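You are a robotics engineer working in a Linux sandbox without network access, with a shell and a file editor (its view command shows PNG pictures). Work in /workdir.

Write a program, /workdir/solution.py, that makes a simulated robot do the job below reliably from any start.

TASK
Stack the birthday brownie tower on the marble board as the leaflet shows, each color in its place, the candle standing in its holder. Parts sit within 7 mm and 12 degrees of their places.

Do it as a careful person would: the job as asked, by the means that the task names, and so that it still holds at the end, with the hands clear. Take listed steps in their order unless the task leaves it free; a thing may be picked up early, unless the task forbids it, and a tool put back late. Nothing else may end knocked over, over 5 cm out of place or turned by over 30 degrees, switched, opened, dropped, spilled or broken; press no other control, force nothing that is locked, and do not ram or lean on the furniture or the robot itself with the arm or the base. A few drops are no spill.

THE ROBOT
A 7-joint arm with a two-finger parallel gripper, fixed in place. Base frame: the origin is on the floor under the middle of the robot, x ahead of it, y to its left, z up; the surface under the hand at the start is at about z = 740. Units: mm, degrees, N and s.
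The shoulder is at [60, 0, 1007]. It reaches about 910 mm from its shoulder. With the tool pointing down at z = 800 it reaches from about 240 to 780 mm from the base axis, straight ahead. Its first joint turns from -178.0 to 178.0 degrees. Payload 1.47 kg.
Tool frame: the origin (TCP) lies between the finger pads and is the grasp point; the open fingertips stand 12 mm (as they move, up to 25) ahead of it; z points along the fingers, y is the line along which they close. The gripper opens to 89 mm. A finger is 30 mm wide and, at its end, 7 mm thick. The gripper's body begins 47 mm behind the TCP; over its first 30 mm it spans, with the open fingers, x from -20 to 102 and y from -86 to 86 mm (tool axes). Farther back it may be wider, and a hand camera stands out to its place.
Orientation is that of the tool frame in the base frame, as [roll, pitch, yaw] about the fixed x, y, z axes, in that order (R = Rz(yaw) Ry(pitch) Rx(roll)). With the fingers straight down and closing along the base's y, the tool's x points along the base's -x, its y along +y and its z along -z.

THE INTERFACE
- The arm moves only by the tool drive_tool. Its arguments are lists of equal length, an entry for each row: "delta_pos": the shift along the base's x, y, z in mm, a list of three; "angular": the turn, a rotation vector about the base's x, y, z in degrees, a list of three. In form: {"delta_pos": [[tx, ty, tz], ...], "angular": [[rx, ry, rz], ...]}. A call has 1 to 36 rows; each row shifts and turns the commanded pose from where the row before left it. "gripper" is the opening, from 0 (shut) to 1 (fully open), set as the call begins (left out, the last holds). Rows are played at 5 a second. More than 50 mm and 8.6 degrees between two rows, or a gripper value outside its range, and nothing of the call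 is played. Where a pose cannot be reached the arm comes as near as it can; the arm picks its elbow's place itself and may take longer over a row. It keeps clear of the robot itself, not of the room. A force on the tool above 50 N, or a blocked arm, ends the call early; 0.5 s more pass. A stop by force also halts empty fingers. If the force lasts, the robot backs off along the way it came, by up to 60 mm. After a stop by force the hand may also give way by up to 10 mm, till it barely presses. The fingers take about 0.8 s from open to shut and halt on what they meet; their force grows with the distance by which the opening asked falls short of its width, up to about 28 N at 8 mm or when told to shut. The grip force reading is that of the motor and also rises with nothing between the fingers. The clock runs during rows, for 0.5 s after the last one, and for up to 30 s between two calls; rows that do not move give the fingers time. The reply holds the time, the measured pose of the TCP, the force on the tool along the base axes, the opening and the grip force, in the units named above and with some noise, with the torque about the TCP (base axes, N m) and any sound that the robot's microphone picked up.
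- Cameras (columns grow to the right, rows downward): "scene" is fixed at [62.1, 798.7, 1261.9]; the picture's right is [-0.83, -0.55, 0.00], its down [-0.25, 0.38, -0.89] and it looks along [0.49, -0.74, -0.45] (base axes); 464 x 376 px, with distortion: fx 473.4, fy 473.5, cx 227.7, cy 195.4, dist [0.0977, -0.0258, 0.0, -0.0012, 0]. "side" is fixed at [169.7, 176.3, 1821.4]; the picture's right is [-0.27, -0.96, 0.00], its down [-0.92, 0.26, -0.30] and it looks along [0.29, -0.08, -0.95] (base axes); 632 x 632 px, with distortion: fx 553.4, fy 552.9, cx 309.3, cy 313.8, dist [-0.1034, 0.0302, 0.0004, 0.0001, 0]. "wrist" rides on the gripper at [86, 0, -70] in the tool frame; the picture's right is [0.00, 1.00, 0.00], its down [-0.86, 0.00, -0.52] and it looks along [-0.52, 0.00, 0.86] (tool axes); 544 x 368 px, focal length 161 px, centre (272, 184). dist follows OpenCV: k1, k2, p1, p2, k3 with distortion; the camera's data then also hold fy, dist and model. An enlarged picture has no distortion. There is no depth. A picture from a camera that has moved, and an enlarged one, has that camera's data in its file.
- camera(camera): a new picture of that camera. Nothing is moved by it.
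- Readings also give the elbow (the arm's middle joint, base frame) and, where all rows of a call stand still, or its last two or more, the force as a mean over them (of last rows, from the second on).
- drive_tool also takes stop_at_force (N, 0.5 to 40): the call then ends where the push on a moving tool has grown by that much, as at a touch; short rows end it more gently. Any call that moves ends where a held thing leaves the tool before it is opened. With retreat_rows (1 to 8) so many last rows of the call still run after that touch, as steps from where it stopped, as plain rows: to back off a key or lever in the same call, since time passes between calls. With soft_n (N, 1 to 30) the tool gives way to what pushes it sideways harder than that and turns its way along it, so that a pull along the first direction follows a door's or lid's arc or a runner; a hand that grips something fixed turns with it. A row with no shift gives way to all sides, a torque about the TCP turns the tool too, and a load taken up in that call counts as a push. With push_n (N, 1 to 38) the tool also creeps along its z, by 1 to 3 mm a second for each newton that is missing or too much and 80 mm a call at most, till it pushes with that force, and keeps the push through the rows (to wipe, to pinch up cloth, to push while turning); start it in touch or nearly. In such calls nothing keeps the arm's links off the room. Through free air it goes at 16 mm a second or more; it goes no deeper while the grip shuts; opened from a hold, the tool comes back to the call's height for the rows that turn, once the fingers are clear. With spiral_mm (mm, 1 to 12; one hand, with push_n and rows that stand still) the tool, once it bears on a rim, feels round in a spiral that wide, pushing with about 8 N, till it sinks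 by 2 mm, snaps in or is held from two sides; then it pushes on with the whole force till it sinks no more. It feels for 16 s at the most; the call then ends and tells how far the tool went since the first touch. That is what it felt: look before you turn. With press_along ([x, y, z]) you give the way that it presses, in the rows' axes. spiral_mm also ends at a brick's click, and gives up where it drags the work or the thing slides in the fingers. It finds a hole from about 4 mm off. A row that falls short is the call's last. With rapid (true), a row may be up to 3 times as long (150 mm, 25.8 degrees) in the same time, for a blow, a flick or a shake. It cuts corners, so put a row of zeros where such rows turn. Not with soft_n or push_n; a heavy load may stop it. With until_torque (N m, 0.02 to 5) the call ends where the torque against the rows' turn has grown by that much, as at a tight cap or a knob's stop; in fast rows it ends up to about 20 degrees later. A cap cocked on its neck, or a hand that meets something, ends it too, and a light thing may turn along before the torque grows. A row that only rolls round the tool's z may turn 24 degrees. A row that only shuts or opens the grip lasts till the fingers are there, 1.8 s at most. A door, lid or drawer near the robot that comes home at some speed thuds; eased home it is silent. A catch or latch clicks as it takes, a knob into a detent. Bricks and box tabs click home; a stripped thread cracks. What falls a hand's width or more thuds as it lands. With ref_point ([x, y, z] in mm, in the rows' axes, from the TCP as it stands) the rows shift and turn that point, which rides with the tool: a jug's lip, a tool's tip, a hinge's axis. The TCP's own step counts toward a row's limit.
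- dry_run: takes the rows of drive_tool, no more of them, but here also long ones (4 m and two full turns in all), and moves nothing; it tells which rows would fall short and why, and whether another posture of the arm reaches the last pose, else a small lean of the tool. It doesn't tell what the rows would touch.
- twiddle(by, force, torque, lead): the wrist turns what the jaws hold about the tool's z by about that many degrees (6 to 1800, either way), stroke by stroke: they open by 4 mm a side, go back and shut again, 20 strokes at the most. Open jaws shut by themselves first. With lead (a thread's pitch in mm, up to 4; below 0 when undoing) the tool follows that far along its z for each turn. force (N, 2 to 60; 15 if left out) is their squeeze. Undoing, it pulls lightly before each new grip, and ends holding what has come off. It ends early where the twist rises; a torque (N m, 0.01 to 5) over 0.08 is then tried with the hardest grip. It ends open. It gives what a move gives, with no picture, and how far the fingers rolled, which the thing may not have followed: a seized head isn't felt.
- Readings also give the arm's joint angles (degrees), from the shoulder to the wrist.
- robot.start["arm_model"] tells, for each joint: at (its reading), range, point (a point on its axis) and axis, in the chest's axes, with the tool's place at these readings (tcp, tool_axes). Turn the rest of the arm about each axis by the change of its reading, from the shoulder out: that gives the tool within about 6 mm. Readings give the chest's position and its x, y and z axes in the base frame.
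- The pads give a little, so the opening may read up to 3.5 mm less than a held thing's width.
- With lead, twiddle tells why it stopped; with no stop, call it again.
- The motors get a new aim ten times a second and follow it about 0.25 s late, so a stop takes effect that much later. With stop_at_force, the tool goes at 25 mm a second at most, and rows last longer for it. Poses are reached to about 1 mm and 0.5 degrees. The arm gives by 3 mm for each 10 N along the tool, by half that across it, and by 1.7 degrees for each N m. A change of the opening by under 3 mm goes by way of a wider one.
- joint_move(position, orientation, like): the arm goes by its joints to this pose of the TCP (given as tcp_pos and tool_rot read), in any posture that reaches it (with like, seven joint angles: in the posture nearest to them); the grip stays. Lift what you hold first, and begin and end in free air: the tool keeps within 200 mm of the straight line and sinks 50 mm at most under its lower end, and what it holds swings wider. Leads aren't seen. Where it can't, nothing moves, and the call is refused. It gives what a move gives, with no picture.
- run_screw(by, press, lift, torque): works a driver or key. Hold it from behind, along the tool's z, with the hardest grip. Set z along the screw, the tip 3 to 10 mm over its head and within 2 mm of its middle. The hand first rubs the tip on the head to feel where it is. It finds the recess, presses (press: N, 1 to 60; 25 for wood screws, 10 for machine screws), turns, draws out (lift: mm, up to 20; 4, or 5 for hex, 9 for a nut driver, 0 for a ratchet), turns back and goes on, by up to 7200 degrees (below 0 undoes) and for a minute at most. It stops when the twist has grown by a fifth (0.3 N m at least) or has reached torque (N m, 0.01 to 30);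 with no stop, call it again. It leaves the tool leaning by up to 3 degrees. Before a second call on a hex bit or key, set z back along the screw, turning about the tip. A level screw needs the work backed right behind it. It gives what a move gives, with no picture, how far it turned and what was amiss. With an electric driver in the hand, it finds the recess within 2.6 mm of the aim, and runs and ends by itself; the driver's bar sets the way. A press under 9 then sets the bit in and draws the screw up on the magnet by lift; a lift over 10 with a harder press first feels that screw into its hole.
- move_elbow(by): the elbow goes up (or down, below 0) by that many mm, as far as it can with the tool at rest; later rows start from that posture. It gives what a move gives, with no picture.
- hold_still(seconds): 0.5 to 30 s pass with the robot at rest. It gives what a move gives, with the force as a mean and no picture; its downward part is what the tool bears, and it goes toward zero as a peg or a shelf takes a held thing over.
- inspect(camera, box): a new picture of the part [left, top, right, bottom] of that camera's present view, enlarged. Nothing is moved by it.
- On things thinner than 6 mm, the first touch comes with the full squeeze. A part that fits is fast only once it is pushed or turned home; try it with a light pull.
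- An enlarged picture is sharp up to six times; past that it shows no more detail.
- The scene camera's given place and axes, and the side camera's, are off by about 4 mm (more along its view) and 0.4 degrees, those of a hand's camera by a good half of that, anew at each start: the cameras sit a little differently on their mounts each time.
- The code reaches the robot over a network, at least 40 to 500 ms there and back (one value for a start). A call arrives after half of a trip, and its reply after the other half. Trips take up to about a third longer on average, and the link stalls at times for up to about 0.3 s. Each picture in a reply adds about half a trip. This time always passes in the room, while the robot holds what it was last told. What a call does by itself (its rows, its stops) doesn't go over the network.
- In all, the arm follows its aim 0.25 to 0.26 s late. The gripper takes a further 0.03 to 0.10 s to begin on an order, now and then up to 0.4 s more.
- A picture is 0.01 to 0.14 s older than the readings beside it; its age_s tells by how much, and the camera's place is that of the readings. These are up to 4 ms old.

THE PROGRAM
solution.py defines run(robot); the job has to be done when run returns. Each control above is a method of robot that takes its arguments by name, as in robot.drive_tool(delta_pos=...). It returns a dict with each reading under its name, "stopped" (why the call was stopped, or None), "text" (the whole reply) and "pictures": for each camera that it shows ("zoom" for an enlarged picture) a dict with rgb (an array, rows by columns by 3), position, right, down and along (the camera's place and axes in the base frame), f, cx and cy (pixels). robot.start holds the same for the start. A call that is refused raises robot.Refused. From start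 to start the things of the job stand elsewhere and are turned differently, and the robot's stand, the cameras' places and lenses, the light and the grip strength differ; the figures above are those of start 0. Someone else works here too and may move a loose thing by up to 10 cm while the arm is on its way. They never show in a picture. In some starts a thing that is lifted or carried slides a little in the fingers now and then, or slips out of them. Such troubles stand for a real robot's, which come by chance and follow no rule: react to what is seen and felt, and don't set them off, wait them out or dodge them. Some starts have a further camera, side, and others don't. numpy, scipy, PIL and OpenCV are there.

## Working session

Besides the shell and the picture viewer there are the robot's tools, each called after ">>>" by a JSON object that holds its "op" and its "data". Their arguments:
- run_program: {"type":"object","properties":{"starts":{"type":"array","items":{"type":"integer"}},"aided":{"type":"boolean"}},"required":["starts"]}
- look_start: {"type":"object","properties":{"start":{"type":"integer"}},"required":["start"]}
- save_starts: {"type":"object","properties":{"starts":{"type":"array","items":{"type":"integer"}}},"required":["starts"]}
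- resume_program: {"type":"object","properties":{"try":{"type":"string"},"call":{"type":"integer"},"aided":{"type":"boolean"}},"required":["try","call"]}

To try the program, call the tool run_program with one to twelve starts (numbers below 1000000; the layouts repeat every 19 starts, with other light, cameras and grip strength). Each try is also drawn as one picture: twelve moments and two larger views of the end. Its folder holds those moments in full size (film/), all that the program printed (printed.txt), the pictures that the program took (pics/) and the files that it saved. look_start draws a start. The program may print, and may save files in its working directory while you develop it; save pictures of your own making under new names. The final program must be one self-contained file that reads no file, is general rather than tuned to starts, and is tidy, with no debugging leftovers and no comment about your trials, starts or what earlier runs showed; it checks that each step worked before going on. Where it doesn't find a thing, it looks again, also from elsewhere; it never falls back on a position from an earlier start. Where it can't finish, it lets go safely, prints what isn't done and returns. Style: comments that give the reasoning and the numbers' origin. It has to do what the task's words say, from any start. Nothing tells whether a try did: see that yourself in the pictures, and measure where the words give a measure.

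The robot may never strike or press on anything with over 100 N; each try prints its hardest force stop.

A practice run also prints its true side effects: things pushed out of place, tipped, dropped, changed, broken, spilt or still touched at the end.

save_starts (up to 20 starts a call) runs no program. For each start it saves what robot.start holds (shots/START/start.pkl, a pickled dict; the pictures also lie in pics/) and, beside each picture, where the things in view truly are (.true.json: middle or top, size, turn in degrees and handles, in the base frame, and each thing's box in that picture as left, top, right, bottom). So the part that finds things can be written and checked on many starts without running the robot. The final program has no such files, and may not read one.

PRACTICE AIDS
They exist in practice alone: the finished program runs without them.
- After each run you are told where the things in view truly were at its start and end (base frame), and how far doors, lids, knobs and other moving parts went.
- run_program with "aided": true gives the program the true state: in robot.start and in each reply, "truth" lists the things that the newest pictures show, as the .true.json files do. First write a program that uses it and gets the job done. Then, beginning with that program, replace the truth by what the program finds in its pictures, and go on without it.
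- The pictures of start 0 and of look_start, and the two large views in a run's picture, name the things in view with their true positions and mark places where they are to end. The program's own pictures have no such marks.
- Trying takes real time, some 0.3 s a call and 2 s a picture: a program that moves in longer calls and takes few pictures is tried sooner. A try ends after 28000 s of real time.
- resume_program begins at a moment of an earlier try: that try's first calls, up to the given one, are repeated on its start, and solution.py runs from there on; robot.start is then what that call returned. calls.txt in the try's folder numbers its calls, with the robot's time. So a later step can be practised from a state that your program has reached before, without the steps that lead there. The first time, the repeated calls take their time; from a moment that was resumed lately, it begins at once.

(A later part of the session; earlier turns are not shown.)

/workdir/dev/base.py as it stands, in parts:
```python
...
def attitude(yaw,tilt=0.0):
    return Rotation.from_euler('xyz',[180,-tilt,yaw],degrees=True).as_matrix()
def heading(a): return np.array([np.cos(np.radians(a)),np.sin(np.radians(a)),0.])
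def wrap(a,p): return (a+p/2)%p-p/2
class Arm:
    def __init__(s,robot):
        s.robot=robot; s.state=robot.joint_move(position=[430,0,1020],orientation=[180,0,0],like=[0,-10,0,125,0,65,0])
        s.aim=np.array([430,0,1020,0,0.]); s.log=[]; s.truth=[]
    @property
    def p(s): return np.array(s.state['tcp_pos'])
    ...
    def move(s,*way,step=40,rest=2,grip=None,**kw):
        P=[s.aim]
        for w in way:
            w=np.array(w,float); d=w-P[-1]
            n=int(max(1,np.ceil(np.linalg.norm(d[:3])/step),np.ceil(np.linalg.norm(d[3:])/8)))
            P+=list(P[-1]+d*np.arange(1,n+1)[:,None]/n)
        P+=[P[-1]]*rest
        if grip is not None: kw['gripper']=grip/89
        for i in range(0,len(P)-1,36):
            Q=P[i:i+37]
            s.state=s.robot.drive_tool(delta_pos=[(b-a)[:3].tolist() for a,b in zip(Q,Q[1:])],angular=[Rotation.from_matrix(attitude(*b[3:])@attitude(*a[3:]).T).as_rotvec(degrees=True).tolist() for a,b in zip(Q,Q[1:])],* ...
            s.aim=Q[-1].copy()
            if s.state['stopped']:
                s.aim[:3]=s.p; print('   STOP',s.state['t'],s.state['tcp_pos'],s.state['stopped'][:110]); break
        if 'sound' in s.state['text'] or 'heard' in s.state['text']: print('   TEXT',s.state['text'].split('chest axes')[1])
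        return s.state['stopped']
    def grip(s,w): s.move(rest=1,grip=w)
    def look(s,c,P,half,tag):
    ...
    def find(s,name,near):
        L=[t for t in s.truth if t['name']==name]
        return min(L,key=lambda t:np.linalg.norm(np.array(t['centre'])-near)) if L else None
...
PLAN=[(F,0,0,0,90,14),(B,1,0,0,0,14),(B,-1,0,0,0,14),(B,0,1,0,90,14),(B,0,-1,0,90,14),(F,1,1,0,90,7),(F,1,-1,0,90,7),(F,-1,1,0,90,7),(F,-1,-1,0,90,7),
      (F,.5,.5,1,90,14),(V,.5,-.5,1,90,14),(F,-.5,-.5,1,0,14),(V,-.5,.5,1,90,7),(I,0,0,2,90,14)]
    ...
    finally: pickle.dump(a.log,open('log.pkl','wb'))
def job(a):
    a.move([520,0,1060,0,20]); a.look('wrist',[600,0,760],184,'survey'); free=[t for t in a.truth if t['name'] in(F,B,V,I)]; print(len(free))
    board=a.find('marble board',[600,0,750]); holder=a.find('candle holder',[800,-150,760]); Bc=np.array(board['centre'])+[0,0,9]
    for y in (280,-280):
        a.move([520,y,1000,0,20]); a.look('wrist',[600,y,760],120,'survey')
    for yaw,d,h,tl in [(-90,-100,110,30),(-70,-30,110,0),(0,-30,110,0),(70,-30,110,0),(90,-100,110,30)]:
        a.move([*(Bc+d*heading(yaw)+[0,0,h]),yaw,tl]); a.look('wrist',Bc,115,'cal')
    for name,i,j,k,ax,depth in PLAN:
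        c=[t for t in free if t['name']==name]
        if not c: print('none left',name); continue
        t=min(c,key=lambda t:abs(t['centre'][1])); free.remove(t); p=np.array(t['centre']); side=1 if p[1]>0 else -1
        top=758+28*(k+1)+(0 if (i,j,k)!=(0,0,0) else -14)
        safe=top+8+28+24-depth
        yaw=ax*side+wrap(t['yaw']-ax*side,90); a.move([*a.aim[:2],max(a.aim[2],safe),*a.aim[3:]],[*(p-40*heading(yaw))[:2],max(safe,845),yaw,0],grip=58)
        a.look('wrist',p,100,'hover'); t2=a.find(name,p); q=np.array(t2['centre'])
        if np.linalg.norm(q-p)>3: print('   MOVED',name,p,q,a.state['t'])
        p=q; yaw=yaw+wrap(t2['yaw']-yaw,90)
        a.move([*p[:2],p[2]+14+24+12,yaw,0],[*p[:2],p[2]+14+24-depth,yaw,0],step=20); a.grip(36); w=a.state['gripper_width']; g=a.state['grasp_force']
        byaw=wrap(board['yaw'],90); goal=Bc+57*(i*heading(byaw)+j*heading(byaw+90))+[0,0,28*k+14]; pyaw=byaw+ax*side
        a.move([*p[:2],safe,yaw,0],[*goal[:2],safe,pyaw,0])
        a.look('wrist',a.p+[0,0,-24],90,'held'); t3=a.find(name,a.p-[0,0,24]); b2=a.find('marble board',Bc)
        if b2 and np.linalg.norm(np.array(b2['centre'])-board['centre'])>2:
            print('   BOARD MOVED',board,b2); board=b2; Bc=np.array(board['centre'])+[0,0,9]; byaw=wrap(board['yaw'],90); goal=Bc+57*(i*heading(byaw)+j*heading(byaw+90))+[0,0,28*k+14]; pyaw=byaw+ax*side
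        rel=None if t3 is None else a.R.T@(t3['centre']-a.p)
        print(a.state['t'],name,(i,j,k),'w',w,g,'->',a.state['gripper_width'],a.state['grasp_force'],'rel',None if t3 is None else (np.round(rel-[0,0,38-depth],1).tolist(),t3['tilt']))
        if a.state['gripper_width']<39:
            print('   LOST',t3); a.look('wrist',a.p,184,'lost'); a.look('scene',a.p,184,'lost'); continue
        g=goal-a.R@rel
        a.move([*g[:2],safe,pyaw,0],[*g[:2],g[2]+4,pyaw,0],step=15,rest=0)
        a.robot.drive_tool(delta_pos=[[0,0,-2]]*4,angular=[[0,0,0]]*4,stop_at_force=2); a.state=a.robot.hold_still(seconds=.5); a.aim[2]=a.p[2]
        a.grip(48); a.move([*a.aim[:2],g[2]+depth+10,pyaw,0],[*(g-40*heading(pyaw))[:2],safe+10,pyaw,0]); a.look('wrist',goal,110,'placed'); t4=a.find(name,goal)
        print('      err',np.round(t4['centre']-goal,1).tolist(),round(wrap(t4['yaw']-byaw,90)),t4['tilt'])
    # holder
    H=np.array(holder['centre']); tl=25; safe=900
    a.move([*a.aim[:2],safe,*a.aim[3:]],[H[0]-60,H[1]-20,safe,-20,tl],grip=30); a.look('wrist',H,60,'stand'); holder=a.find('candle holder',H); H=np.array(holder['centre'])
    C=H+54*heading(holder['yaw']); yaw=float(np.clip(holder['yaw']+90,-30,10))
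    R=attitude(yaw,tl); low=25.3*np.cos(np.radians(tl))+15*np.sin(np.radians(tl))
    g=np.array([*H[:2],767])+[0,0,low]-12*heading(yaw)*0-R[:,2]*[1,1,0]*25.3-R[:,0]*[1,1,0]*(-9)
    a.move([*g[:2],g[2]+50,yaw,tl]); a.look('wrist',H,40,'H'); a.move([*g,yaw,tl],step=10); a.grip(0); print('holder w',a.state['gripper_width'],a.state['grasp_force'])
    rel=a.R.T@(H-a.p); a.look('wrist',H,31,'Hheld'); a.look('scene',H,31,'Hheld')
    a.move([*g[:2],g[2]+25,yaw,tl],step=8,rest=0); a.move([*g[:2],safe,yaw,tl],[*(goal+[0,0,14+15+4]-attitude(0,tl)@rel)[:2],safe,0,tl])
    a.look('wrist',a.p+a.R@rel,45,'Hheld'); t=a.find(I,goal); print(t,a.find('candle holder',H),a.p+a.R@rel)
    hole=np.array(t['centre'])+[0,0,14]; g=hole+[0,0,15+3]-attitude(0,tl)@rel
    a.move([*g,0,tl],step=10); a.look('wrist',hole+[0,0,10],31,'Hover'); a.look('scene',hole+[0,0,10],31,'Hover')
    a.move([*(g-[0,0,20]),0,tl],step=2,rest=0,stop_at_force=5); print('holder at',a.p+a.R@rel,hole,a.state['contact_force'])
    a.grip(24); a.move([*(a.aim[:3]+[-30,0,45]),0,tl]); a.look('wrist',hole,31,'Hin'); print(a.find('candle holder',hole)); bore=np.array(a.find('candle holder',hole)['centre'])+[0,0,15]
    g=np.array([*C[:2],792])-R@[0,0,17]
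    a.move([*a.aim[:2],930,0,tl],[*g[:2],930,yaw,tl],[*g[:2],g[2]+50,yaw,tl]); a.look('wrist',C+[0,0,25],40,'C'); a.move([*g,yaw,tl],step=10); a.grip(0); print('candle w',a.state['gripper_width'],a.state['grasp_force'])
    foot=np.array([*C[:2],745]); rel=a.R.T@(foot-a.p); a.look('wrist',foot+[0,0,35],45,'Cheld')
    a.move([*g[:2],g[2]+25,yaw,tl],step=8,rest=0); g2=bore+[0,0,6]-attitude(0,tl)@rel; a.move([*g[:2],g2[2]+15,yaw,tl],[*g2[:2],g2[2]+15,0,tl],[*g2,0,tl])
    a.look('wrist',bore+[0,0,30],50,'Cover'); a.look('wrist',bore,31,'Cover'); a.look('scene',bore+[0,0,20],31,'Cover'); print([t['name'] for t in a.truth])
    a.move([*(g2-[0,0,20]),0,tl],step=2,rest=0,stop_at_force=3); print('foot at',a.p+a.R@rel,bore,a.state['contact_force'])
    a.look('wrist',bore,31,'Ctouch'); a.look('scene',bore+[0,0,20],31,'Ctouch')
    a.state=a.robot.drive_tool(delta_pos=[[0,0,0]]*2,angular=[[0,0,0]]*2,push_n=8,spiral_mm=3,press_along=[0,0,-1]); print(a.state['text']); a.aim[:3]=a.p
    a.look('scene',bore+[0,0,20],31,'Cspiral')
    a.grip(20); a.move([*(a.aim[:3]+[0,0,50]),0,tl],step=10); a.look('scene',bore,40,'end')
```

View /tmp/m.png

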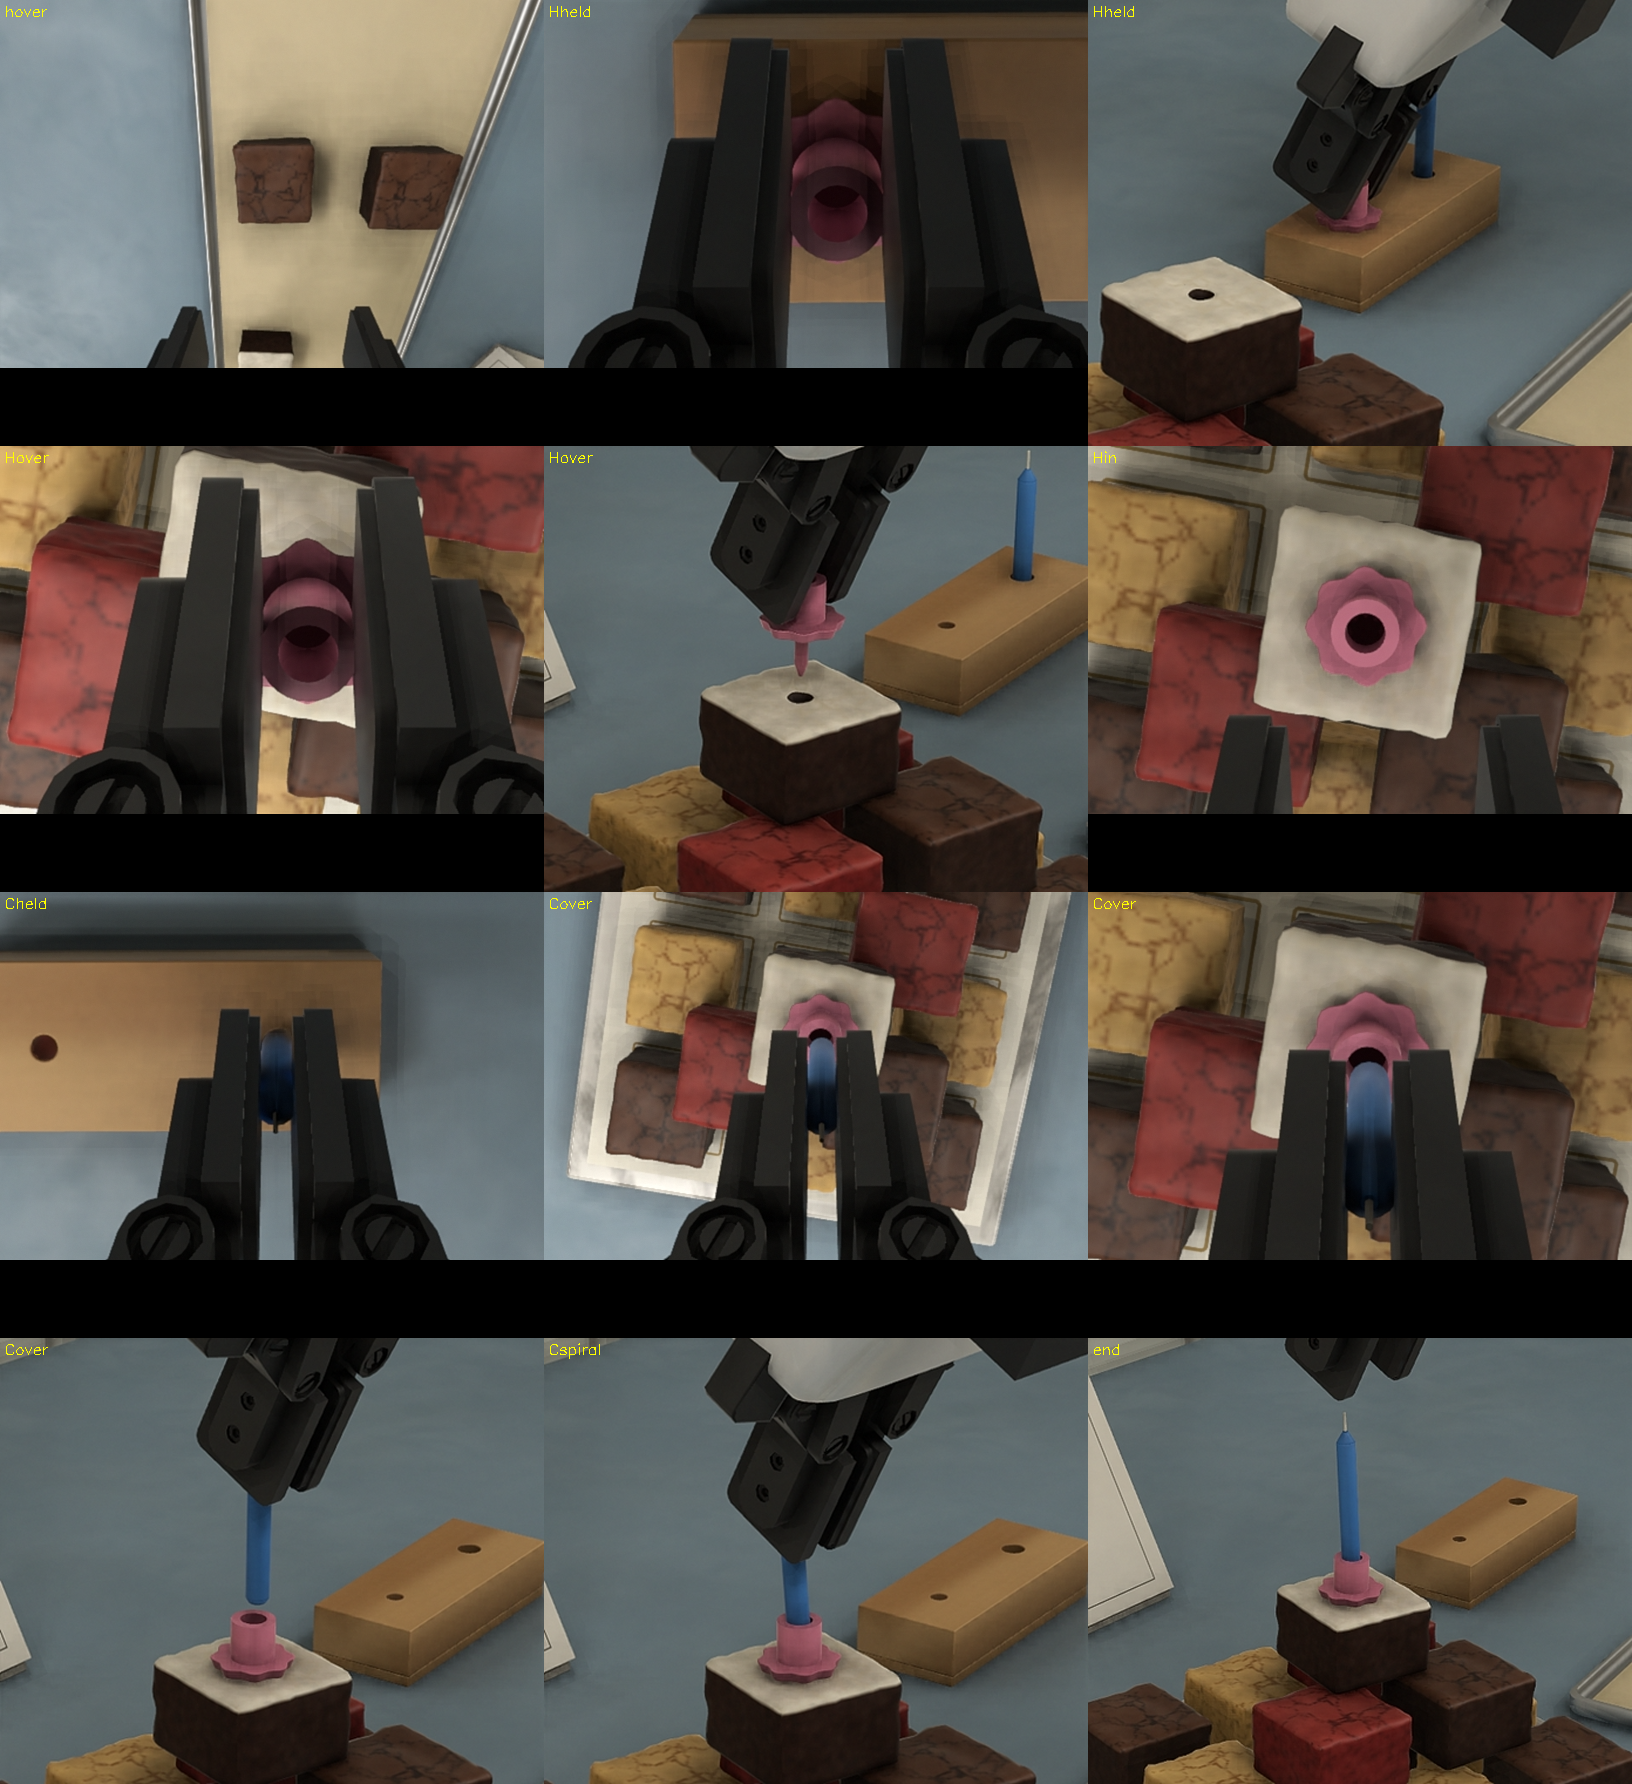

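```bash
cd /workdir
python3 - <<'E'
s=open('dev/base.py').read()
s=s[:s.index('def job(a):')]
s=s.replace("P=[s.aim]\n","P=[s.aim.copy()]\n        if np.linalg.norm(s.p-s.aim[:3])>1.6: s.off.append(np.round(s.p-s.aim[:3],1).tolist()); P[0][:3]=s.p\n").replace("s.log=[];","s.log=[]; s.off=[];")
s=s.replace("s.aim[:3]=s.p; print('   STOP',s.state['t'],s.state['tcp_pos'],s.state['stopped'][:110]); break","s.aim[2]=s.p[2]\n                if 'as was asked' not in s.state['stopped']: s.aim[:3]=s.p; print('STOP',s.state['t'],s.state['tcp_pos'],s.state['stopped'][:160])\n                break")
s=s.replace("if 'sound' in s.state['text'] or 'heard' in s.state['text']: print('   TEXT',s.state['text'].split('chest axes')[1])","x=[l for l in s.state['text'].split('chest axes')[1].split('\\n')[1:] if l and not l.startswith('stopped')]\n        if x: print('TEXT',x)")
s+='''
def job(a):
    a.move([520,0,1060,0,20]); a.look('wrist',[600,0,760],184,'survey'); free=[t for t in a.truth if t['name'] in(F,B,V,I)]
    board=a.find('marble board',[600,0,750]); holder=a.find('candle holder',[800,-150,760]); Bc=np.array(board['centre'])+[0,0,9]
    n=0
    for name,i,j,k,ax,depth in PLAN:
      for attempt in range(3):
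        c=[t for t in free if t['name']==name]
        if not c: print('none left',name); break
        t=min(c,key=lambda t:abs(t['centre'][1])); free.remove(t); p=np.array(t['centre']); side=1 if p[1]>0 else -1
        top=758+28*(k+1)+(0 if (i,j,k)!=(0,0,0) else -14)
        safe=top+8+28+24-depth
        yaw=ax*side+wrap(t['yaw']-ax*side,90); a.move([*a.aim[:2],max(a.aim[2],safe),*a.aim[3:]],[*p[:2],safe,yaw,0],[*p[:2],p[2]+14+24+8,yaw,0],step=48,grip=58,rest=0)
        a.move([*p[:2],p[2]+14+24-depth,yaw,0],step=6,stop_at_force=4,rest=0); a.grip(36); w=a.state['gripper_width']
        byaw=wrap(board['yaw'],90); goal=Bc+57*(i*heading(byaw)+j*heading(byaw+90))+[0,0,28*k+14]; pyaw=byaw+ax*side
        rel0=a.R.T@(p-a.p)
        if w>39:
            n+=1; t0=a.state['t']; a.move([*p[:2],safe,yaw,0],[*goal[:2],safe,pyaw,0],rest=0)
        if a.state['gripper_width']<39 or a.state['stopped']:
            a.move(rest=3); a.move([*a.aim[:2],930,*a.aim[3:]]); a.look('wrist',a.p,184,'lost'); a.look('scene',a.p,184,'lost')
            a.move([520,0,1060,0,20]); a.look('wrist',[600,0,760],184,'survey')
            known=[t['centre'] for t in free]
            free=[t for t in a.truth if t['name'] in(F,B,V,I) and np.abs(np.array(t['centre'])-Bc)[:2].max()>80]
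            print('LOST' if w>39 else 'MISS',n,name[:3],p,[(t['centre'],t['tilt']) for t in a.truth if t['name']==name and t['centre'] not in known and (t in free or t['tilt'])],a.find('marble board',Bc)['centre']!=board['centre']); continue
        a.look('wrist',a.p+[0,0,-24],90,'held'); t3=a.find(name,a.p-[0,0,24]); rel=a.R.T@(t3['centre']-a.p)
        if np.abs(rel-rel0).max()>1.6 or t3['tilt']: print('SLID',n,depth,np.round(rel-rel0,1).tolist(),t3['tilt'])
        g=goal-a.R@rel
        a.move([*g[:2],safe,pyaw,0],[*g[:2],g[2]+4,pyaw,0],step=25,rest=0)
        a.move([*g[:2],g[2]-4,pyaw,0],step=4,stop_at_force=2,rest=0)
        a.grip(48); a.move([*a.aim[:2],g[2]+depth+10,pyaw,0],rest=0); break
    H=np.array(holder['centre']); tl=25; safe=900
    a.move([*a.aim[:2],safe,*a.aim[3:]],[H[0]-60,H[1]-20,safe,-20,tl],grip=30); a.look('wrist',H,60,'stand'); holder=a.find('candle holder',H); H=np.array(holder['centre'])
    C=H+54*heading(holder['yaw']); yaw=float(np.clip(holder['yaw']+90,-30,0))
    R=attitude(yaw,tl); low=25.3*np.cos(np.radians(tl))+15*np.sin(np.radians(tl))
    g=np.array([*H[:2],765.5])+[0,0,low]-R[:,2]*[1,1,0]*25.3-R[:,0]*[1,1,0]*(-9)
    a.move([*g[:2],g[2]+50,yaw,tl],[*g,yaw,tl],step=10); a.grip(0)
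    rel=a.R.T@(H-a.p); a.look('wrist',H,31,'Hheld')
    a.move([*g[:2],g[2]+25,yaw,tl],step=8,rest=0); a.move([*g[:2],safe,yaw,tl],[*(goal+[0,0,14+15+4]-attitude(0,tl)@rel)[:2],safe,0,tl])
    a.look('wrist',a.p+a.R@rel,45,'Hheld'); t=a.find(I,goal); h=a.find('candle holder',H); print('H',a.state['gripper_width'],np.round(h['centre']-a.p-a.R@rel,1).tolist(),h['tilt']); rel=a.R.T@(h['centre']-a.p)
    if a.state['gripper_width']<8: return
    hole=np.array(t['centre'])+[0,0,14]; g=hole+[0,0,15+3]-attitude(0,tl)@rel
    a.move([*g,0,tl],step=10); a.look('scene',hole+[0,0,10],31,'Hover')
    a.move([*(g-[0,0,20]),0,tl],step=2,rest=0,stop_at_force=3)
    a.grip(24); a.move([*(a.aim[:3]+[-30,0,45]),0,tl]); a.look('wrist',hole,31,'Hin'); bore=np.array(a.find('candle holder',hole)['centre'])+[0,0,15]
    g=np.array([*C[:2],792])-R@[0,0,17]
    a.move([*a.aim[:2],930,0,tl],[*g[:2],930,yaw,tl],[*g[:2],g[2]+50,yaw,tl]); a.look('wrist',C+[0,0,25],40,'C'); a.move([*g,yaw,tl],step=10); a.grip(0)
    foot=np.array([*C[:2],745]); rel=a.R.T@(foot-a.p)
    a.move([*g[:2],g[2]+25,yaw,tl],step=8,rest=0); g2=bore+[0,0,6]-attitude(0,tl)@rel; a.move([*g[:2],g2[2]+15,yaw,tl],[*g2[:2],g2[2]+15,0,tl],[*g2,0,tl])
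    a.look('wrist',bore,31,'Cover'); a.look('scene',bore+[0,0,20],31,'Cover'); w=a.state['gripper_width']
    a.move([*(g2-[0,0,20]),0,tl],step=2,rest=0,stop_at_force=3); print('C',w,np.round(a.p+a.R@rel-bore,1).tolist(),len(a.off))
    a.grip(20); a.move([*(a.aim[:3]+[0,0,50]),0,tl],step=10); a.look('scene',bore,40,'end')
'''
open('dev/base2.py','w').write(s); open('solution.py','w').write(s)
E
```

```text
(no output)
```

>>> {"op": "run_program", "data": {"starts": [25,20,21,22,24,26,27,29], "aided": true}}

```text
start 25: the program ran to its end; ended at 268 s after 155 calls; force stops 0; side effects: none; picture: runs/008_start25/film.png
truly, at the start (base frame, mm): marble board middle [582.0, 0.0, 749.0], turned -100.0 degrees; fudge brownie middle [554.0, 292.0, 758.0], turned -69.0 degrees; blondie middle [592.0, -335.0, 758.0], turned -76.0 degrees; blondie middle [497.0, 426.0, 758.0], turned -66.0 degrees; blondie middle [501.0, -283.0, 758.0], turned -78.0 degrees; blondie middle [652.0, 254.0, 758.0], turned -71.0 degrees; fudge brownie middle [557.0, -194.0, 758.0], turned -73.0 degrees; fudge brownie middle [595.0, 388.0, 758.0], turned -66.0 degrees; fudge brownie middle [518.0, -354.0, 758.0], turned -76.0 degrees; fudge brownie middle [525.0, 359.0, 758.0], turned -64.0 degrees; red velvet square middle [536.0, -424.0, 758.0], turned -76.0 degrees; fudge brownie middle [624.0, 321.0, 758.0], turned -62.0 degrees; fudge brownie middle [575.0, -264.0, 758.0], turned -79.0 degrees; red velvet square middle [483.0, -212.0, 758.0], turned -76.0 degrees; iced square middle [582.0, 224.0, 758.0], turned -67.0 degrees; candle holder middle [707.0, -209.0, 762.0], turned -80.0 degrees
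truly, at the end (base frame, mm): marble board middle [582.0, 0.0, 749.0], turned -100.0 degrees; fudge brownie middle [625.0, -67.0, 772.0], turned -100.0 degrees; blondie middle [593.0, 55.0, 772.0], turned -100.0 degrees; blondie middle [571.0, -56.0, 772.0], turned -100.0 degrees; blondie middle [526.0, 8.0, 772.0], turned -100.0 degrees; blondie middle [637.0, -9.0, 772.0], turned -100.0 degrees; fudge brownie middle [582.0, -2.0, 772.0], turned -100.0 degrees; fudge brownie middle [549.0, -23.0, 800.0], turned -100.0 degrees; fudge brownie middle [516.0, -47.0, 772.0], turned -100.0 degrees; fudge brownie middle [619.0, 24.0, 800.0], turned -100.0 degrees; red velvet square middle [560.0, 33.0, 800.0], turned -100.0 degrees; fudge brownie middle [535.0, 65.0, 772.0], turned -100.0 degrees; fudge brownie middle [646.0, 45.0, 772.0], turned -100.0 degrees; red velvet square middle [606.0, -33.0, 800.0], turned -100.0 degrees; iced square middle [581.0, 1.0, 828.0], turned -100.0 degrees; candle holder middle [582.0, 0.0, 842.0], turned -79.0 degrees
SLID 1 14 [-2.3, -0.3, -0.0] 0
SLID 3 14 [-0.5, -2.0, -0.2] 0
SLID 9 7 [-0.9, -1.7, 0.3] 0
SLID 14 14 [-1.2, -4.6, -0.1] 0
H 12.8 [0.1, 0.8, 0.5] 0
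C 6.8 [0.9, -2.6, -11.3] 59

start 20: the program ran to its end; ended at 250 s after 155 calls; force stops 0; side effects: none; picture: runs/008_start20/film.png
truly, at the start (base frame, mm): marble board middle [587.0, -4.0, 749.0], turned -90.0 degrees; fudge brownie middle [502.0, 280.0, 758.0], turned -90.0 degrees; blondie middle [614.0, -373.0, 758.0], turned -96.0 degrees; blondie middle [498.0, 426.0, 758.0], turned -87.0 degrees; blondie middle [547.0, -292.0, 758.0], turned -99.0 degrees; blondie middle [579.0, 209.0, 758.0], turned -92.0 degrees; fudge brownie middle [631.0, -228.0, 758.0], turned -94.0 degrees; fudge brownie middle [576.0, 355.0, 758.0], turned -87.0 degrees; fudge brownie middle [539.0, -365.0, 758.0], turned -96.0 degrees; fudge brownie middle [500.0, 353.0, 758.0], turned -85.0 degrees; red velvet square middle [530.0, -437.0, 758.0], turned -96.0 degrees; fudge brownie middle [578.0, 282.0, 758.0], turned -84.0 degrees; fudge brownie middle [622.0, -301.0, 758.0], turned -100.0 degrees; red velvet square middle [555.0, -220.0, 758.0], turned -96.0 degrees; iced square middle [503.0, 207.0, 758.0], turned -89.0 degrees; candle holder middle [802.0, -156.0, 762.0], turned -64.0 degrees
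truly, at the end (base frame, mm): marble board middle [587.0, -4.0, 749.0], turned -90.0 degrees; fudge brownie middle [643.0, 52.0, 772.0], turned -90.0 degrees; blondie middle [588.0, 53.0, 772.0], turned -90.0 degrees; blondie middle [587.0, -60.0, 772.0], turned -90.0 degrees; blondie middle [529.0, -3.0, 772.0], turned -90.0 degrees; blondie middle [645.0, -4.0, 772.0], turned -90.0 degrees; fudge brownie middle [587.0, -4.0, 772.0], turned -90.0 degrees; fudge brownie middle [615.0, 25.0, 800.0], turned -90.0 degrees; fudge brownie middle [559.0, -33.0, 800.0], turned -90.0 degrees; fudge brownie middle [531.0, -62.0, 772.0], turned -90.0 degrees; red velvet square middle [558.0, 24.0, 800.0], turned -90.0 degrees; fudge brownie middle [642.0, -62.0, 772.0], turned -90.0 degrees; fudge brownie middle [530.0, 54.0, 772.0], turned -90.0 degrees; red velvet square middle [616.0, -33.0, 800.0], turned -90.0 degrees; iced square middle [587.0, -3.0, 828.0], turned -90.0 degrees; candle holder middle [586.0, -3.0, 842.0], turned -66.0 degrees
SLID 10 14 [-1.9, -0.5, 0.2] 0
SLID 11 14 [-1.6, -0.2, 0.3] 0
SLID 14 14 [-0.3, 2.5, -0.1] 0
H 12.0 [0.9, -0.2, 0.3] 1
C 6.7 [-0.5, -0.7, -11.4] 59

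start 21: the program ran to its end; ended at 269 s after 164 calls; force stops 0; side effects: none; picture: runs/008_start21/film.png
truly, at the start (base frame, mm): marble board middle [653.0, 7.0, 749.0], turned -92.0 degrees; fudge brownie middle [572.0, 253.0, 758.0], turned -84.0 degrees; blondie middle [587.0, -363.0, 758.0], turned -78.0 degrees; blondie middle [555.0, 398.0, 758.0], turned -82.0 degrees; blondie middle [498.0, -308.0, 758.0], turned -80.0 degrees; blondie middle [656.0, 189.0, 758.0], turned -87.0 degrees; fudge brownie middle [557.0, -221.0, 758.0], turned -75.0 degrees; fudge brownie middle [639.0, 334.0, 758.0], turned -81.0 degrees; fudge brownie middle [513.0, -379.0, 758.0], turned -78.0 degrees; fudge brownie middle [563.0, 325.0, 758.0], turned -80.0 degrees; red velvet square middle [528.0, -451.0, 758.0], turned -77.0 degrees; fudge brownie middle [648.0, 262.0, 758.0], turned -78.0 degrees; fudge brownie middle [572.0, -292.0, 758.0], turned -81.0 degrees; red velvet square middle [482.0, -237.0, 758.0], turned -77.0 degrees; iced square middle [581.0, 180.0, 758.0], turned -83.0 degrees; candle holder middle [800.0, -154.0, 762.0], turned -101.0 degrees
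truly, at the end (base frame, mm): marble board middle [653.0, 7.0, 749.0], turned -92.0 degrees; fudge brownie middle [712.0, 63.0, 772.0], turned -92.0 degrees; blondie middle [655.0, 63.0, 772.0], turned -92.0 degrees; blondie middle [651.0, -51.0, 772.0], turned -92.0 degrees; blondie middle [597.0, 10.0, 772.0], turned -92.0 degrees; blondie middle [711.0, 6.0, 772.0], turned -92.0 degrees; fudge brownie middle [652.0, 8.0, 772.0], turned -92.0 degrees; fudge brownie middle [684.0, 36.0, 800.0], turned -92.0 degrees; fudge brownie middle [624.0, -20.0, 800.0], turned -92.0 degrees; fudge brownie middle [593.0, -48.0, 772.0], turned -92.0 degrees; red velvet square middle [625.0, 37.0, 800.0], turned -92.0 degrees; fudge brownie middle [708.0, -51.0, 772.0], turned -92.0 degrees; fudge brownie middle [598.0, 65.0, 772.0], turned -92.0 degrees; red velvet square middle [681.0, -24.0, 800.0], turned -92.0 degrees; iced square middle [653.0, 6.0, 828.0], turned -92.0 degrees; candle holder middle [654.0, 5.0, 842.0], turned -92.0 degrees
SLID 3 14 [-0.4, -3.9, 0.0] 0
SLID 8 7 [-1.1, -1.6, -0.3] 0
SLID 10 14 [0.6, 2.1, 0.3] 0
SLID 11 14 [-1.7, -0.1, -0.1] 0
MISS 11 fud [ 513. -379.  758.] [([592.0, -391.0, 758.0], 0)] False
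H 12.9 [0.3, 0.9, 0.2] 0
C 7.0 [1.4, -0.9, -11.6] 53

start 22: the program ran to its end; ended at 282 s after 174 calls; force stops 0; side effects: none; picture: runs/008_start22/film.png
truly, at the start (base frame, mm): marble board middle [618.0, 16.0, 749.0], turned -88.0 degrees; fudge brownie middle [537.0, 273.0, 758.0], turned -73.0 degrees; blondie middle [578.0, -333.0, 758.0], turned -68.0 degrees; blondie middle [491.0, 412.0, 758.0], turned -70.0 degrees; blondie middle [480.0, -295.0, 758.0], turned -70.0 degrees; blondie middle [632.0, 228.0, 758.0], turned -75.0 degrees; fudge brownie middle [522.0, -198.0, 758.0], turned -65.0 degrees; fudge brownie middle [586.0, 367.0, 758.0], turned -70.0 degrees; fudge brownie middle [507.0, -362.0, 758.0], turned -68.0 degrees; fudge brownie middle [514.0, 343.0, 758.0], turned -68.0 degrees; red velvet square middle [535.0, -430.0, 758.0], turned -67.0 degrees; fudge brownie middle [609.0, 297.0, 758.0], turned -67.0 degrees; fudge brownie middle [550.0, -266.0, 758.0], turned -71.0 degrees; red velvet square middle [452.0, -227.0, 758.0], turned -67.0 degrees; iced square middle [560.0, 204.0, 758.0], turned -72.0 degrees; candle holder middle [834.0, -131.0, 762.0], turned -95.0 degrees
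truly, at the end (base frame, mm): marble board middle [618.0, 16.0, 749.0], turned -88.0 degrees; fudge brownie middle [678.0, -39.0, 772.0], turned -87.0 degrees; blondie middle [617.0, 71.0, 772.0], turned -87.0 degrees; blondie middle [621.0, -41.0, 772.0], turned -87.0 degrees; blondie middle [560.0, 13.0, 772.0], turned -87.0 degrees; blondie middle [674.0, 18.0, 772.0], turned -87.0 degrees; fudge brownie middle [618.0, 16.0, 772.0], turned -88.0 degrees; fudge brownie middle [590.0, -12.0, 800.0], turned -87.0 degrees; fudge brownie middle [645.0, 44.0, 800.0], turned -87.0 degrees; fudge brownie middle [563.0, -43.0, 772.0], turned -87.0 degrees; red velvet square middle [589.0, 42.0, 800.0], turned -87.0 degrees; fudge brownie middle [559.0, 72.0, 772.0], turned -87.0 degrees; fudge brownie middle [673.0, 76.0, 772.0], turned -87.0 degrees; red velvet square middle [647.0, -11.0, 800.0], turned -87.0 degrees; iced square middle [621.0, 17.0, 828.0], turned -87.0 degrees; candle holder middle [621.0, 17.0, 842.0], turned -119.0 degrees
SLID 1 14 [-0.1, 1.6, -0.4] 0
STOP 29.1 [670.0, 30.4, 831.6] stopped in row 8: the held thing left the tool; the commanded pose is now the measured one
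LOST 2 blo [632. 228. 758.] [([648.0, 146.0, 754.0], 0)] False
SLID 3 14 [0.6, -1.9, 0.0] 1
MISS 6 fud [ 550. -266.  758.] [([517.0, -221.0, 758.0], 0)] False
SLID 7 7 [-0.5, 1.4, 1.6] 0
SLID 12 14 [0.8, -0.1, -0.3] 1
SLID 13 14 [-0.0, 2.7, -0.2] 0
SLID 14 7 [-2.0, -1.1, 0.5] 0
H 12.6 [-0.8, -1.4, 0.9] 4
C 6.9 [0.7, -0.8, 0.7] 51

start 24: the program ran to its end; ended at 294 s after 155 calls; force stops 0; side effects: none; picture: runs/008_start24/film.png
truly, at the start (base frame, mm): marble board middle [573.0, 8.0, 749.0], turned -92.0 degrees; fudge brownie middle [556.0, 290.0, 758.0], turned -89.0 degrees; blondie middle [631.0, -353.0, 758.0], turned -79.0 degrees; blondie middle [551.0, 436.0, 758.0], turned -87.0 degrees; blondie middle [543.0, -296.0, 758.0], turned -81.0 degrees; blondie middle [634.0, 219.0, 758.0], turned -92.0 degrees; fudge brownie middle [603.0, -210.0, 758.0], turned -76.0 degrees; fudge brownie middle [629.0, 365.0, 758.0], turned -86.0 degrees; fudge brownie middle [557.0, -368.0, 758.0], turned -79.0 degrees; fudge brownie middle [553.0, 363.0, 758.0], turned -85.0 degrees; red velvet square middle [570.0, -439.0, 758.0], turned -79.0 degrees; fudge brownie middle [631.0, 292.0, 758.0], turned -83.0 degrees; fudge brownie middle [617.0, -281.0, 758.0], turned -82.0 degrees; red velvet square middle [529.0, -224.0, 758.0], turned -78.0 degrees; iced square middle [558.0, 217.0, 758.0], turned -88.0 degrees; candle holder middle [794.0, -146.0, 762.0], turned -113.0 degrees
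truly, at the end (base frame, mm): marble board middle [573.0, 8.0, 749.0], turned -92.0 degrees; fudge brownie middle [628.0, -50.0, 772.0], turned -92.0 degrees; blondie middle [574.0, 64.0, 772.0], turned -92.0 degrees; blondie middle [571.0, -48.0, 772.0], turned -92.0 degrees; blondie middle [516.0, 9.0, 772.0], turned -92.0 degrees; blondie middle [631.0, 6.0, 772.0], turned -92.0 degrees; fudge brownie middle [573.0, 7.0, 772.0], turned -92.0 degrees; fudge brownie middle [603.0, 36.0, 800.0], turned -92.0 degrees; fudge brownie middle [543.0, -20.0, 800.0], turned -92.0 degrees; fudge brownie middle [515.0, -47.0, 772.0], turned -92.0 degrees; red velvet square middle [545.0, 38.0, 800.0], turned -91.0 degrees; fudge brownie middle [519.0, 67.0, 772.0], turned -92.0 degrees; fudge brownie middle [632.0, 61.0, 772.0], turned -92.0 degrees; red velvet square middle [599.0, -20.0, 800.0], turned -92.0 degrees; iced square middle [574.0, 7.0, 828.0], turned -92.0 degrees; candle holder middle [574.0, 8.0, 842.0], turned -90.0 degrees
SLID 5 14 [-1.9, 0.2, -1.3] 0
SLID 8 7 [-0.4, -0.7, 4.8] 0
SLID 12 14 [0.3, -2.1, -0.1] 0
H 12.8 [1.0, 0.1, 0.4] 0
C 7.0 [-0.9, -0.4, 0.9] 48

start 26: the program ran to its end; ended at 292 s after 155 calls; force stops 0; side effects: none; picture: runs/008_start26/film.png
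truly, at the start (base frame, mm): marble board middle [607.0, -2.0, 749.0], turned -95.0 degrees; fudge brownie middle [528.0, 266.0, 758.0], turned -82.0 degrees; blondie middle [637.0, -365.0, 758.0], turned -75.0 degrees; blondie middle [506.0, 411.0, 758.0], turned -79.0 degrees; blondie middle [545.0, -314.0, 758.0], turned -78.0 degrees; blondie middle [614.0, 206.0, 758.0], turned -85.0 degrees; fudge brownie middle [601.0, -224.0, 758.0], turned -73.0 degrees; fudge brownie middle [592.0, 350.0, 758.0], turned -79.0 degrees; fudge brownie middle [564.0, -384.0, 758.0], turned -75.0 degrees; fudge brownie middle [517.0, 338.0, 758.0], turned -78.0 degrees; red velvet square middle [582.0, -455.0, 758.0], turned -75.0 degrees; fudge brownie middle [603.0, 278.0, 758.0], turned -76.0 degrees; fudge brownie middle [619.0, -295.0, 758.0], turned -78.0 degrees; red velvet square middle [527.0, -243.0, 758.0], turned -75.0 degrees; iced square middle [539.0, 194.0, 758.0], turned -81.0 degrees; candle holder middle [769.0, -113.0, 762.0], turned -99.0 degrees
truly, at the end (base frame, mm): marble board middle [607.0, -2.0, 749.0], turned -95.0 degrees; fudge brownie middle [670.0, 51.0, 772.0], turned -95.0 degrees; blondie middle [612.0, 55.0, 772.0], turned -95.0 degrees; blondie middle [603.0, -60.0, 772.0], turned -95.0 degrees; blondie middle [550.0, 2.0, 772.0], turned -95.0 degrees; blondie middle [664.0, -8.0, 772.0], turned -95.0 degrees; fudge brownie middle [608.0, -3.0, 772.0], turned -95.0 degrees; fudge brownie middle [638.0, 23.0, 800.0], turned -95.0 degrees; fudge brownie middle [576.0, -28.0, 800.0], turned -95.0 degrees; fudge brownie middle [545.0, -55.0, 772.0], turned -95.0 degrees; red velvet square middle [581.0, 28.0, 800.0], turned -95.0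 degrees; fudge brownie middle [659.0, -64.0, 772.0], turned -95.0 degrees; fudge brownie middle [554.0, 59.0, 772.0], turned -95.0 degrees; red velvet square middle [633.0, -34.0, 800.0], turned -95.0 degrees; iced square middle [606.0, 0.0, 828.0], turned -96.0 degrees; candle holder middle [607.0, 0.0, 842.0], turned -90.0 degrees
SLID 3 14 [1.1, -2.4, -0.1] 0
SLID 4 14 [-0.1, 0.6, 3.2] 1
SLID 7 7 [0.2, 0.2, 4.7] 2
H 12.9 [-0.4, -1.1, -0.1] 1
C 6.4 [1.6, -2.1, -11.8] 40

start 27: the program ran to its end; ended at 288 s after 155 calls; force stops 0; side effects: none; picture: runs/008_start27/film.png
truly, at the start (base frame, mm): marble board middle [642.0, 9.0, 749.0], turned -85.0 degrees; fudge brownie middle [550.0, 310.0, 758.0], turned -115.0 degrees; blondie middle [614.0, -349.0, 758.0], turned -91.0 degrees; blondie middle [609.0, 443.0, 758.0], turned -112.0 degrees; blondie middle [539.0, -275.0, 758.0], turned -93.0 degrees; blondie middle [591.0, 212.0, 758.0], turned -117.0 degrees; fudge brownie middle [616.0, -203.0, 758.0], turned -88.0 degrees; fudge brownie middle [649.0, 346.0, 758.0], turned -112.0 degrees; fudge brownie middle [538.0, -348.0, 758.0], turned -91.0 degrees; fudge brownie middle [579.0, 376.0, 758.0], turned -110.0 degrees; red velvet square middle [537.0, -421.0, 758.0], turned -90.0 degrees; fudge brownie middle [620.0, 279.0, 758.0], turned -109.0 degrees; fudge brownie middle [615.0, -276.0, 758.0], turned -94.0 degrees; red velvet square middle [540.0, -202.0, 758.0], turned -90.0 degrees; iced square middle [521.0, 243.0, 758.0], turned -114.0 degrees; candle holder middle [753.0, -164.0, 762.0], turned -120.0 degrees
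truly, at the end (base frame, mm): marble board middle [642.0, 9.0, 749.0], turned -85.0 degrees; fudge brownie middle [582.0, 61.0, 772.0], turned -85.0 degrees; blondie middle [635.0, 65.0, 772.0], turned -85.0 degrees; blondie middle [647.0, -48.0, 772.0], turned -85.0 degrees; blondie middle [585.0, 3.0, 772.0], turned -85.0 degrees; blondie middle [700.0, 12.0, 772.0], turned -85.0 degrees; fudge brownie middle [641.0, 7.0, 772.0], turned -85.0 degrees; fudge brownie middle [589.0, -52.0, 772.0], turned -85.0 degrees; fudge brownie middle [667.0, 40.0, 800.0], turned -85.0 degrees; fudge brownie middle [616.0, -20.0, 800.0], turned -85.0 degrees; red velvet square middle [612.0, 34.0, 800.0], turned -85.0 degrees; fudge brownie middle [703.0, -43.0, 772.0], turned -85.0 degrees; fudge brownie middle [693.0, 69.0, 772.0], turned -85.0 degrees; red velvet square middle [673.0, -17.0, 800.0], turned -85.0 degrees; iced square middle [642.0, 9.0, 828.0], turned -85.0 degrees; candle holder middle [641.0, 10.0, 842.0], turned -90.0 degrees
SLID 14 14 [-1.6, 2.3, 0.2] 0
H 12.8 [0.6, 1.5, 0.6] 1
C 6.6 [1.7, -1.4, 0.9] 42

start 29: the program ran to its end; ended at 271 s after 164 calls; force stops 0; side effects: none; picture: runs/008_start29/film.png
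truly, at the start (base frame, mm): marble board middle [575.0, -4.0, 749.0], turned -88.0 degrees; fudge brownie middle [500.0, 249.0, 758.0], turned -70.0 degrees; blondie middle [565.0, -342.0, 758.0], turned -86.0 degrees; blondie middle [447.0, 385.0, 758.0], turned -67.0 degrees; blondie middle [484.0, -274.0, 758.0], turned -88.0 degrees; blondie middle [597.0, 208.0, 758.0], turned -72.0 degrees; fudge brownie middle [555.0, -196.0, 758.0], turned -83.0 degrees; fudge brownie middle [544.0, 344.0, 758.0], turned -67.0 degrees; fudge brownie middle [489.0, -347.0, 758.0], turned -86.0 degrees; fudge brownie middle [474.0, 317.0, 758.0], turned -66.0 degrees; red velvet square middle [494.0, -420.0, 758.0], turned -86.0 degrees; fudge brownie middle [571.0, 276.0, 758.0], turned -64.0 degrees; fudge brownie middle [560.0, -269.0, 758.0], turned -89.0 degrees; red velvet square middle [479.0, -202.0, 758.0], turned -86.0 degrees; iced square middle [526.0, 180.0, 758.0], turned -69.0 degrees; candle holder middle [751.0, -178.0, 762.0], turned -65.0 degrees
truly, at the end (base frame, mm): marble board middle [575.0, -4.0, 749.0], turned -88.0 degrees; fudge brownie middle [630.0, 55.0, 772.0], turned -88.0 degrees; blondie middle [573.0, 54.0, 772.0], turned -88.0 degrees; blondie middle [576.0, -60.0, 772.0], turned -88.0 degrees; blondie middle [519.0, -6.0, 772.0], turned -88.0 degrees; blondie middle [632.0, -2.0, 772.0], turned -88.0 degrees; fudge brownie middle [575.0, -4.0, 772.0], turned -88.0 degrees; fudge brownie middle [605.0, 24.0, 800.0], turned -88.0 degrees; fudge brownie middle [549.0, -35.0, 800.0], turned -88.0 degrees; fudge brownie middle [520.0, -64.0, 772.0], turned -88.0 degrees; red velvet square middle [546.0, 23.0, 800.0], turned -88.0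 degrees; fudge brownie middle [516.0, 50.0, 772.0], turned -88.0 degrees; fudge brownie middle [634.0, -57.0, 772.0], turned -88.0 degrees; red velvet square middle [604.0, -32.0, 800.0], turned -88.0 degrees; iced square middle [574.0, -3.0, 828.0], turned -88.0 degrees; candle holder middle [573.0, -2.0, 842.0], turned -65.0 degrees
MISS 9 fud [544. 344. 758.] [([561.0, 248.0, 758.0], 0)] False
SLID 10 14 [0.2, -2.5, -0.2] 0
SLID 12 14 [0.1, -2.0, 0.6] 0
H 11.9 [-0.8, 0.1, -0.0] 0
C 6.9 [0.0, -1.2, -11.8] 46
```

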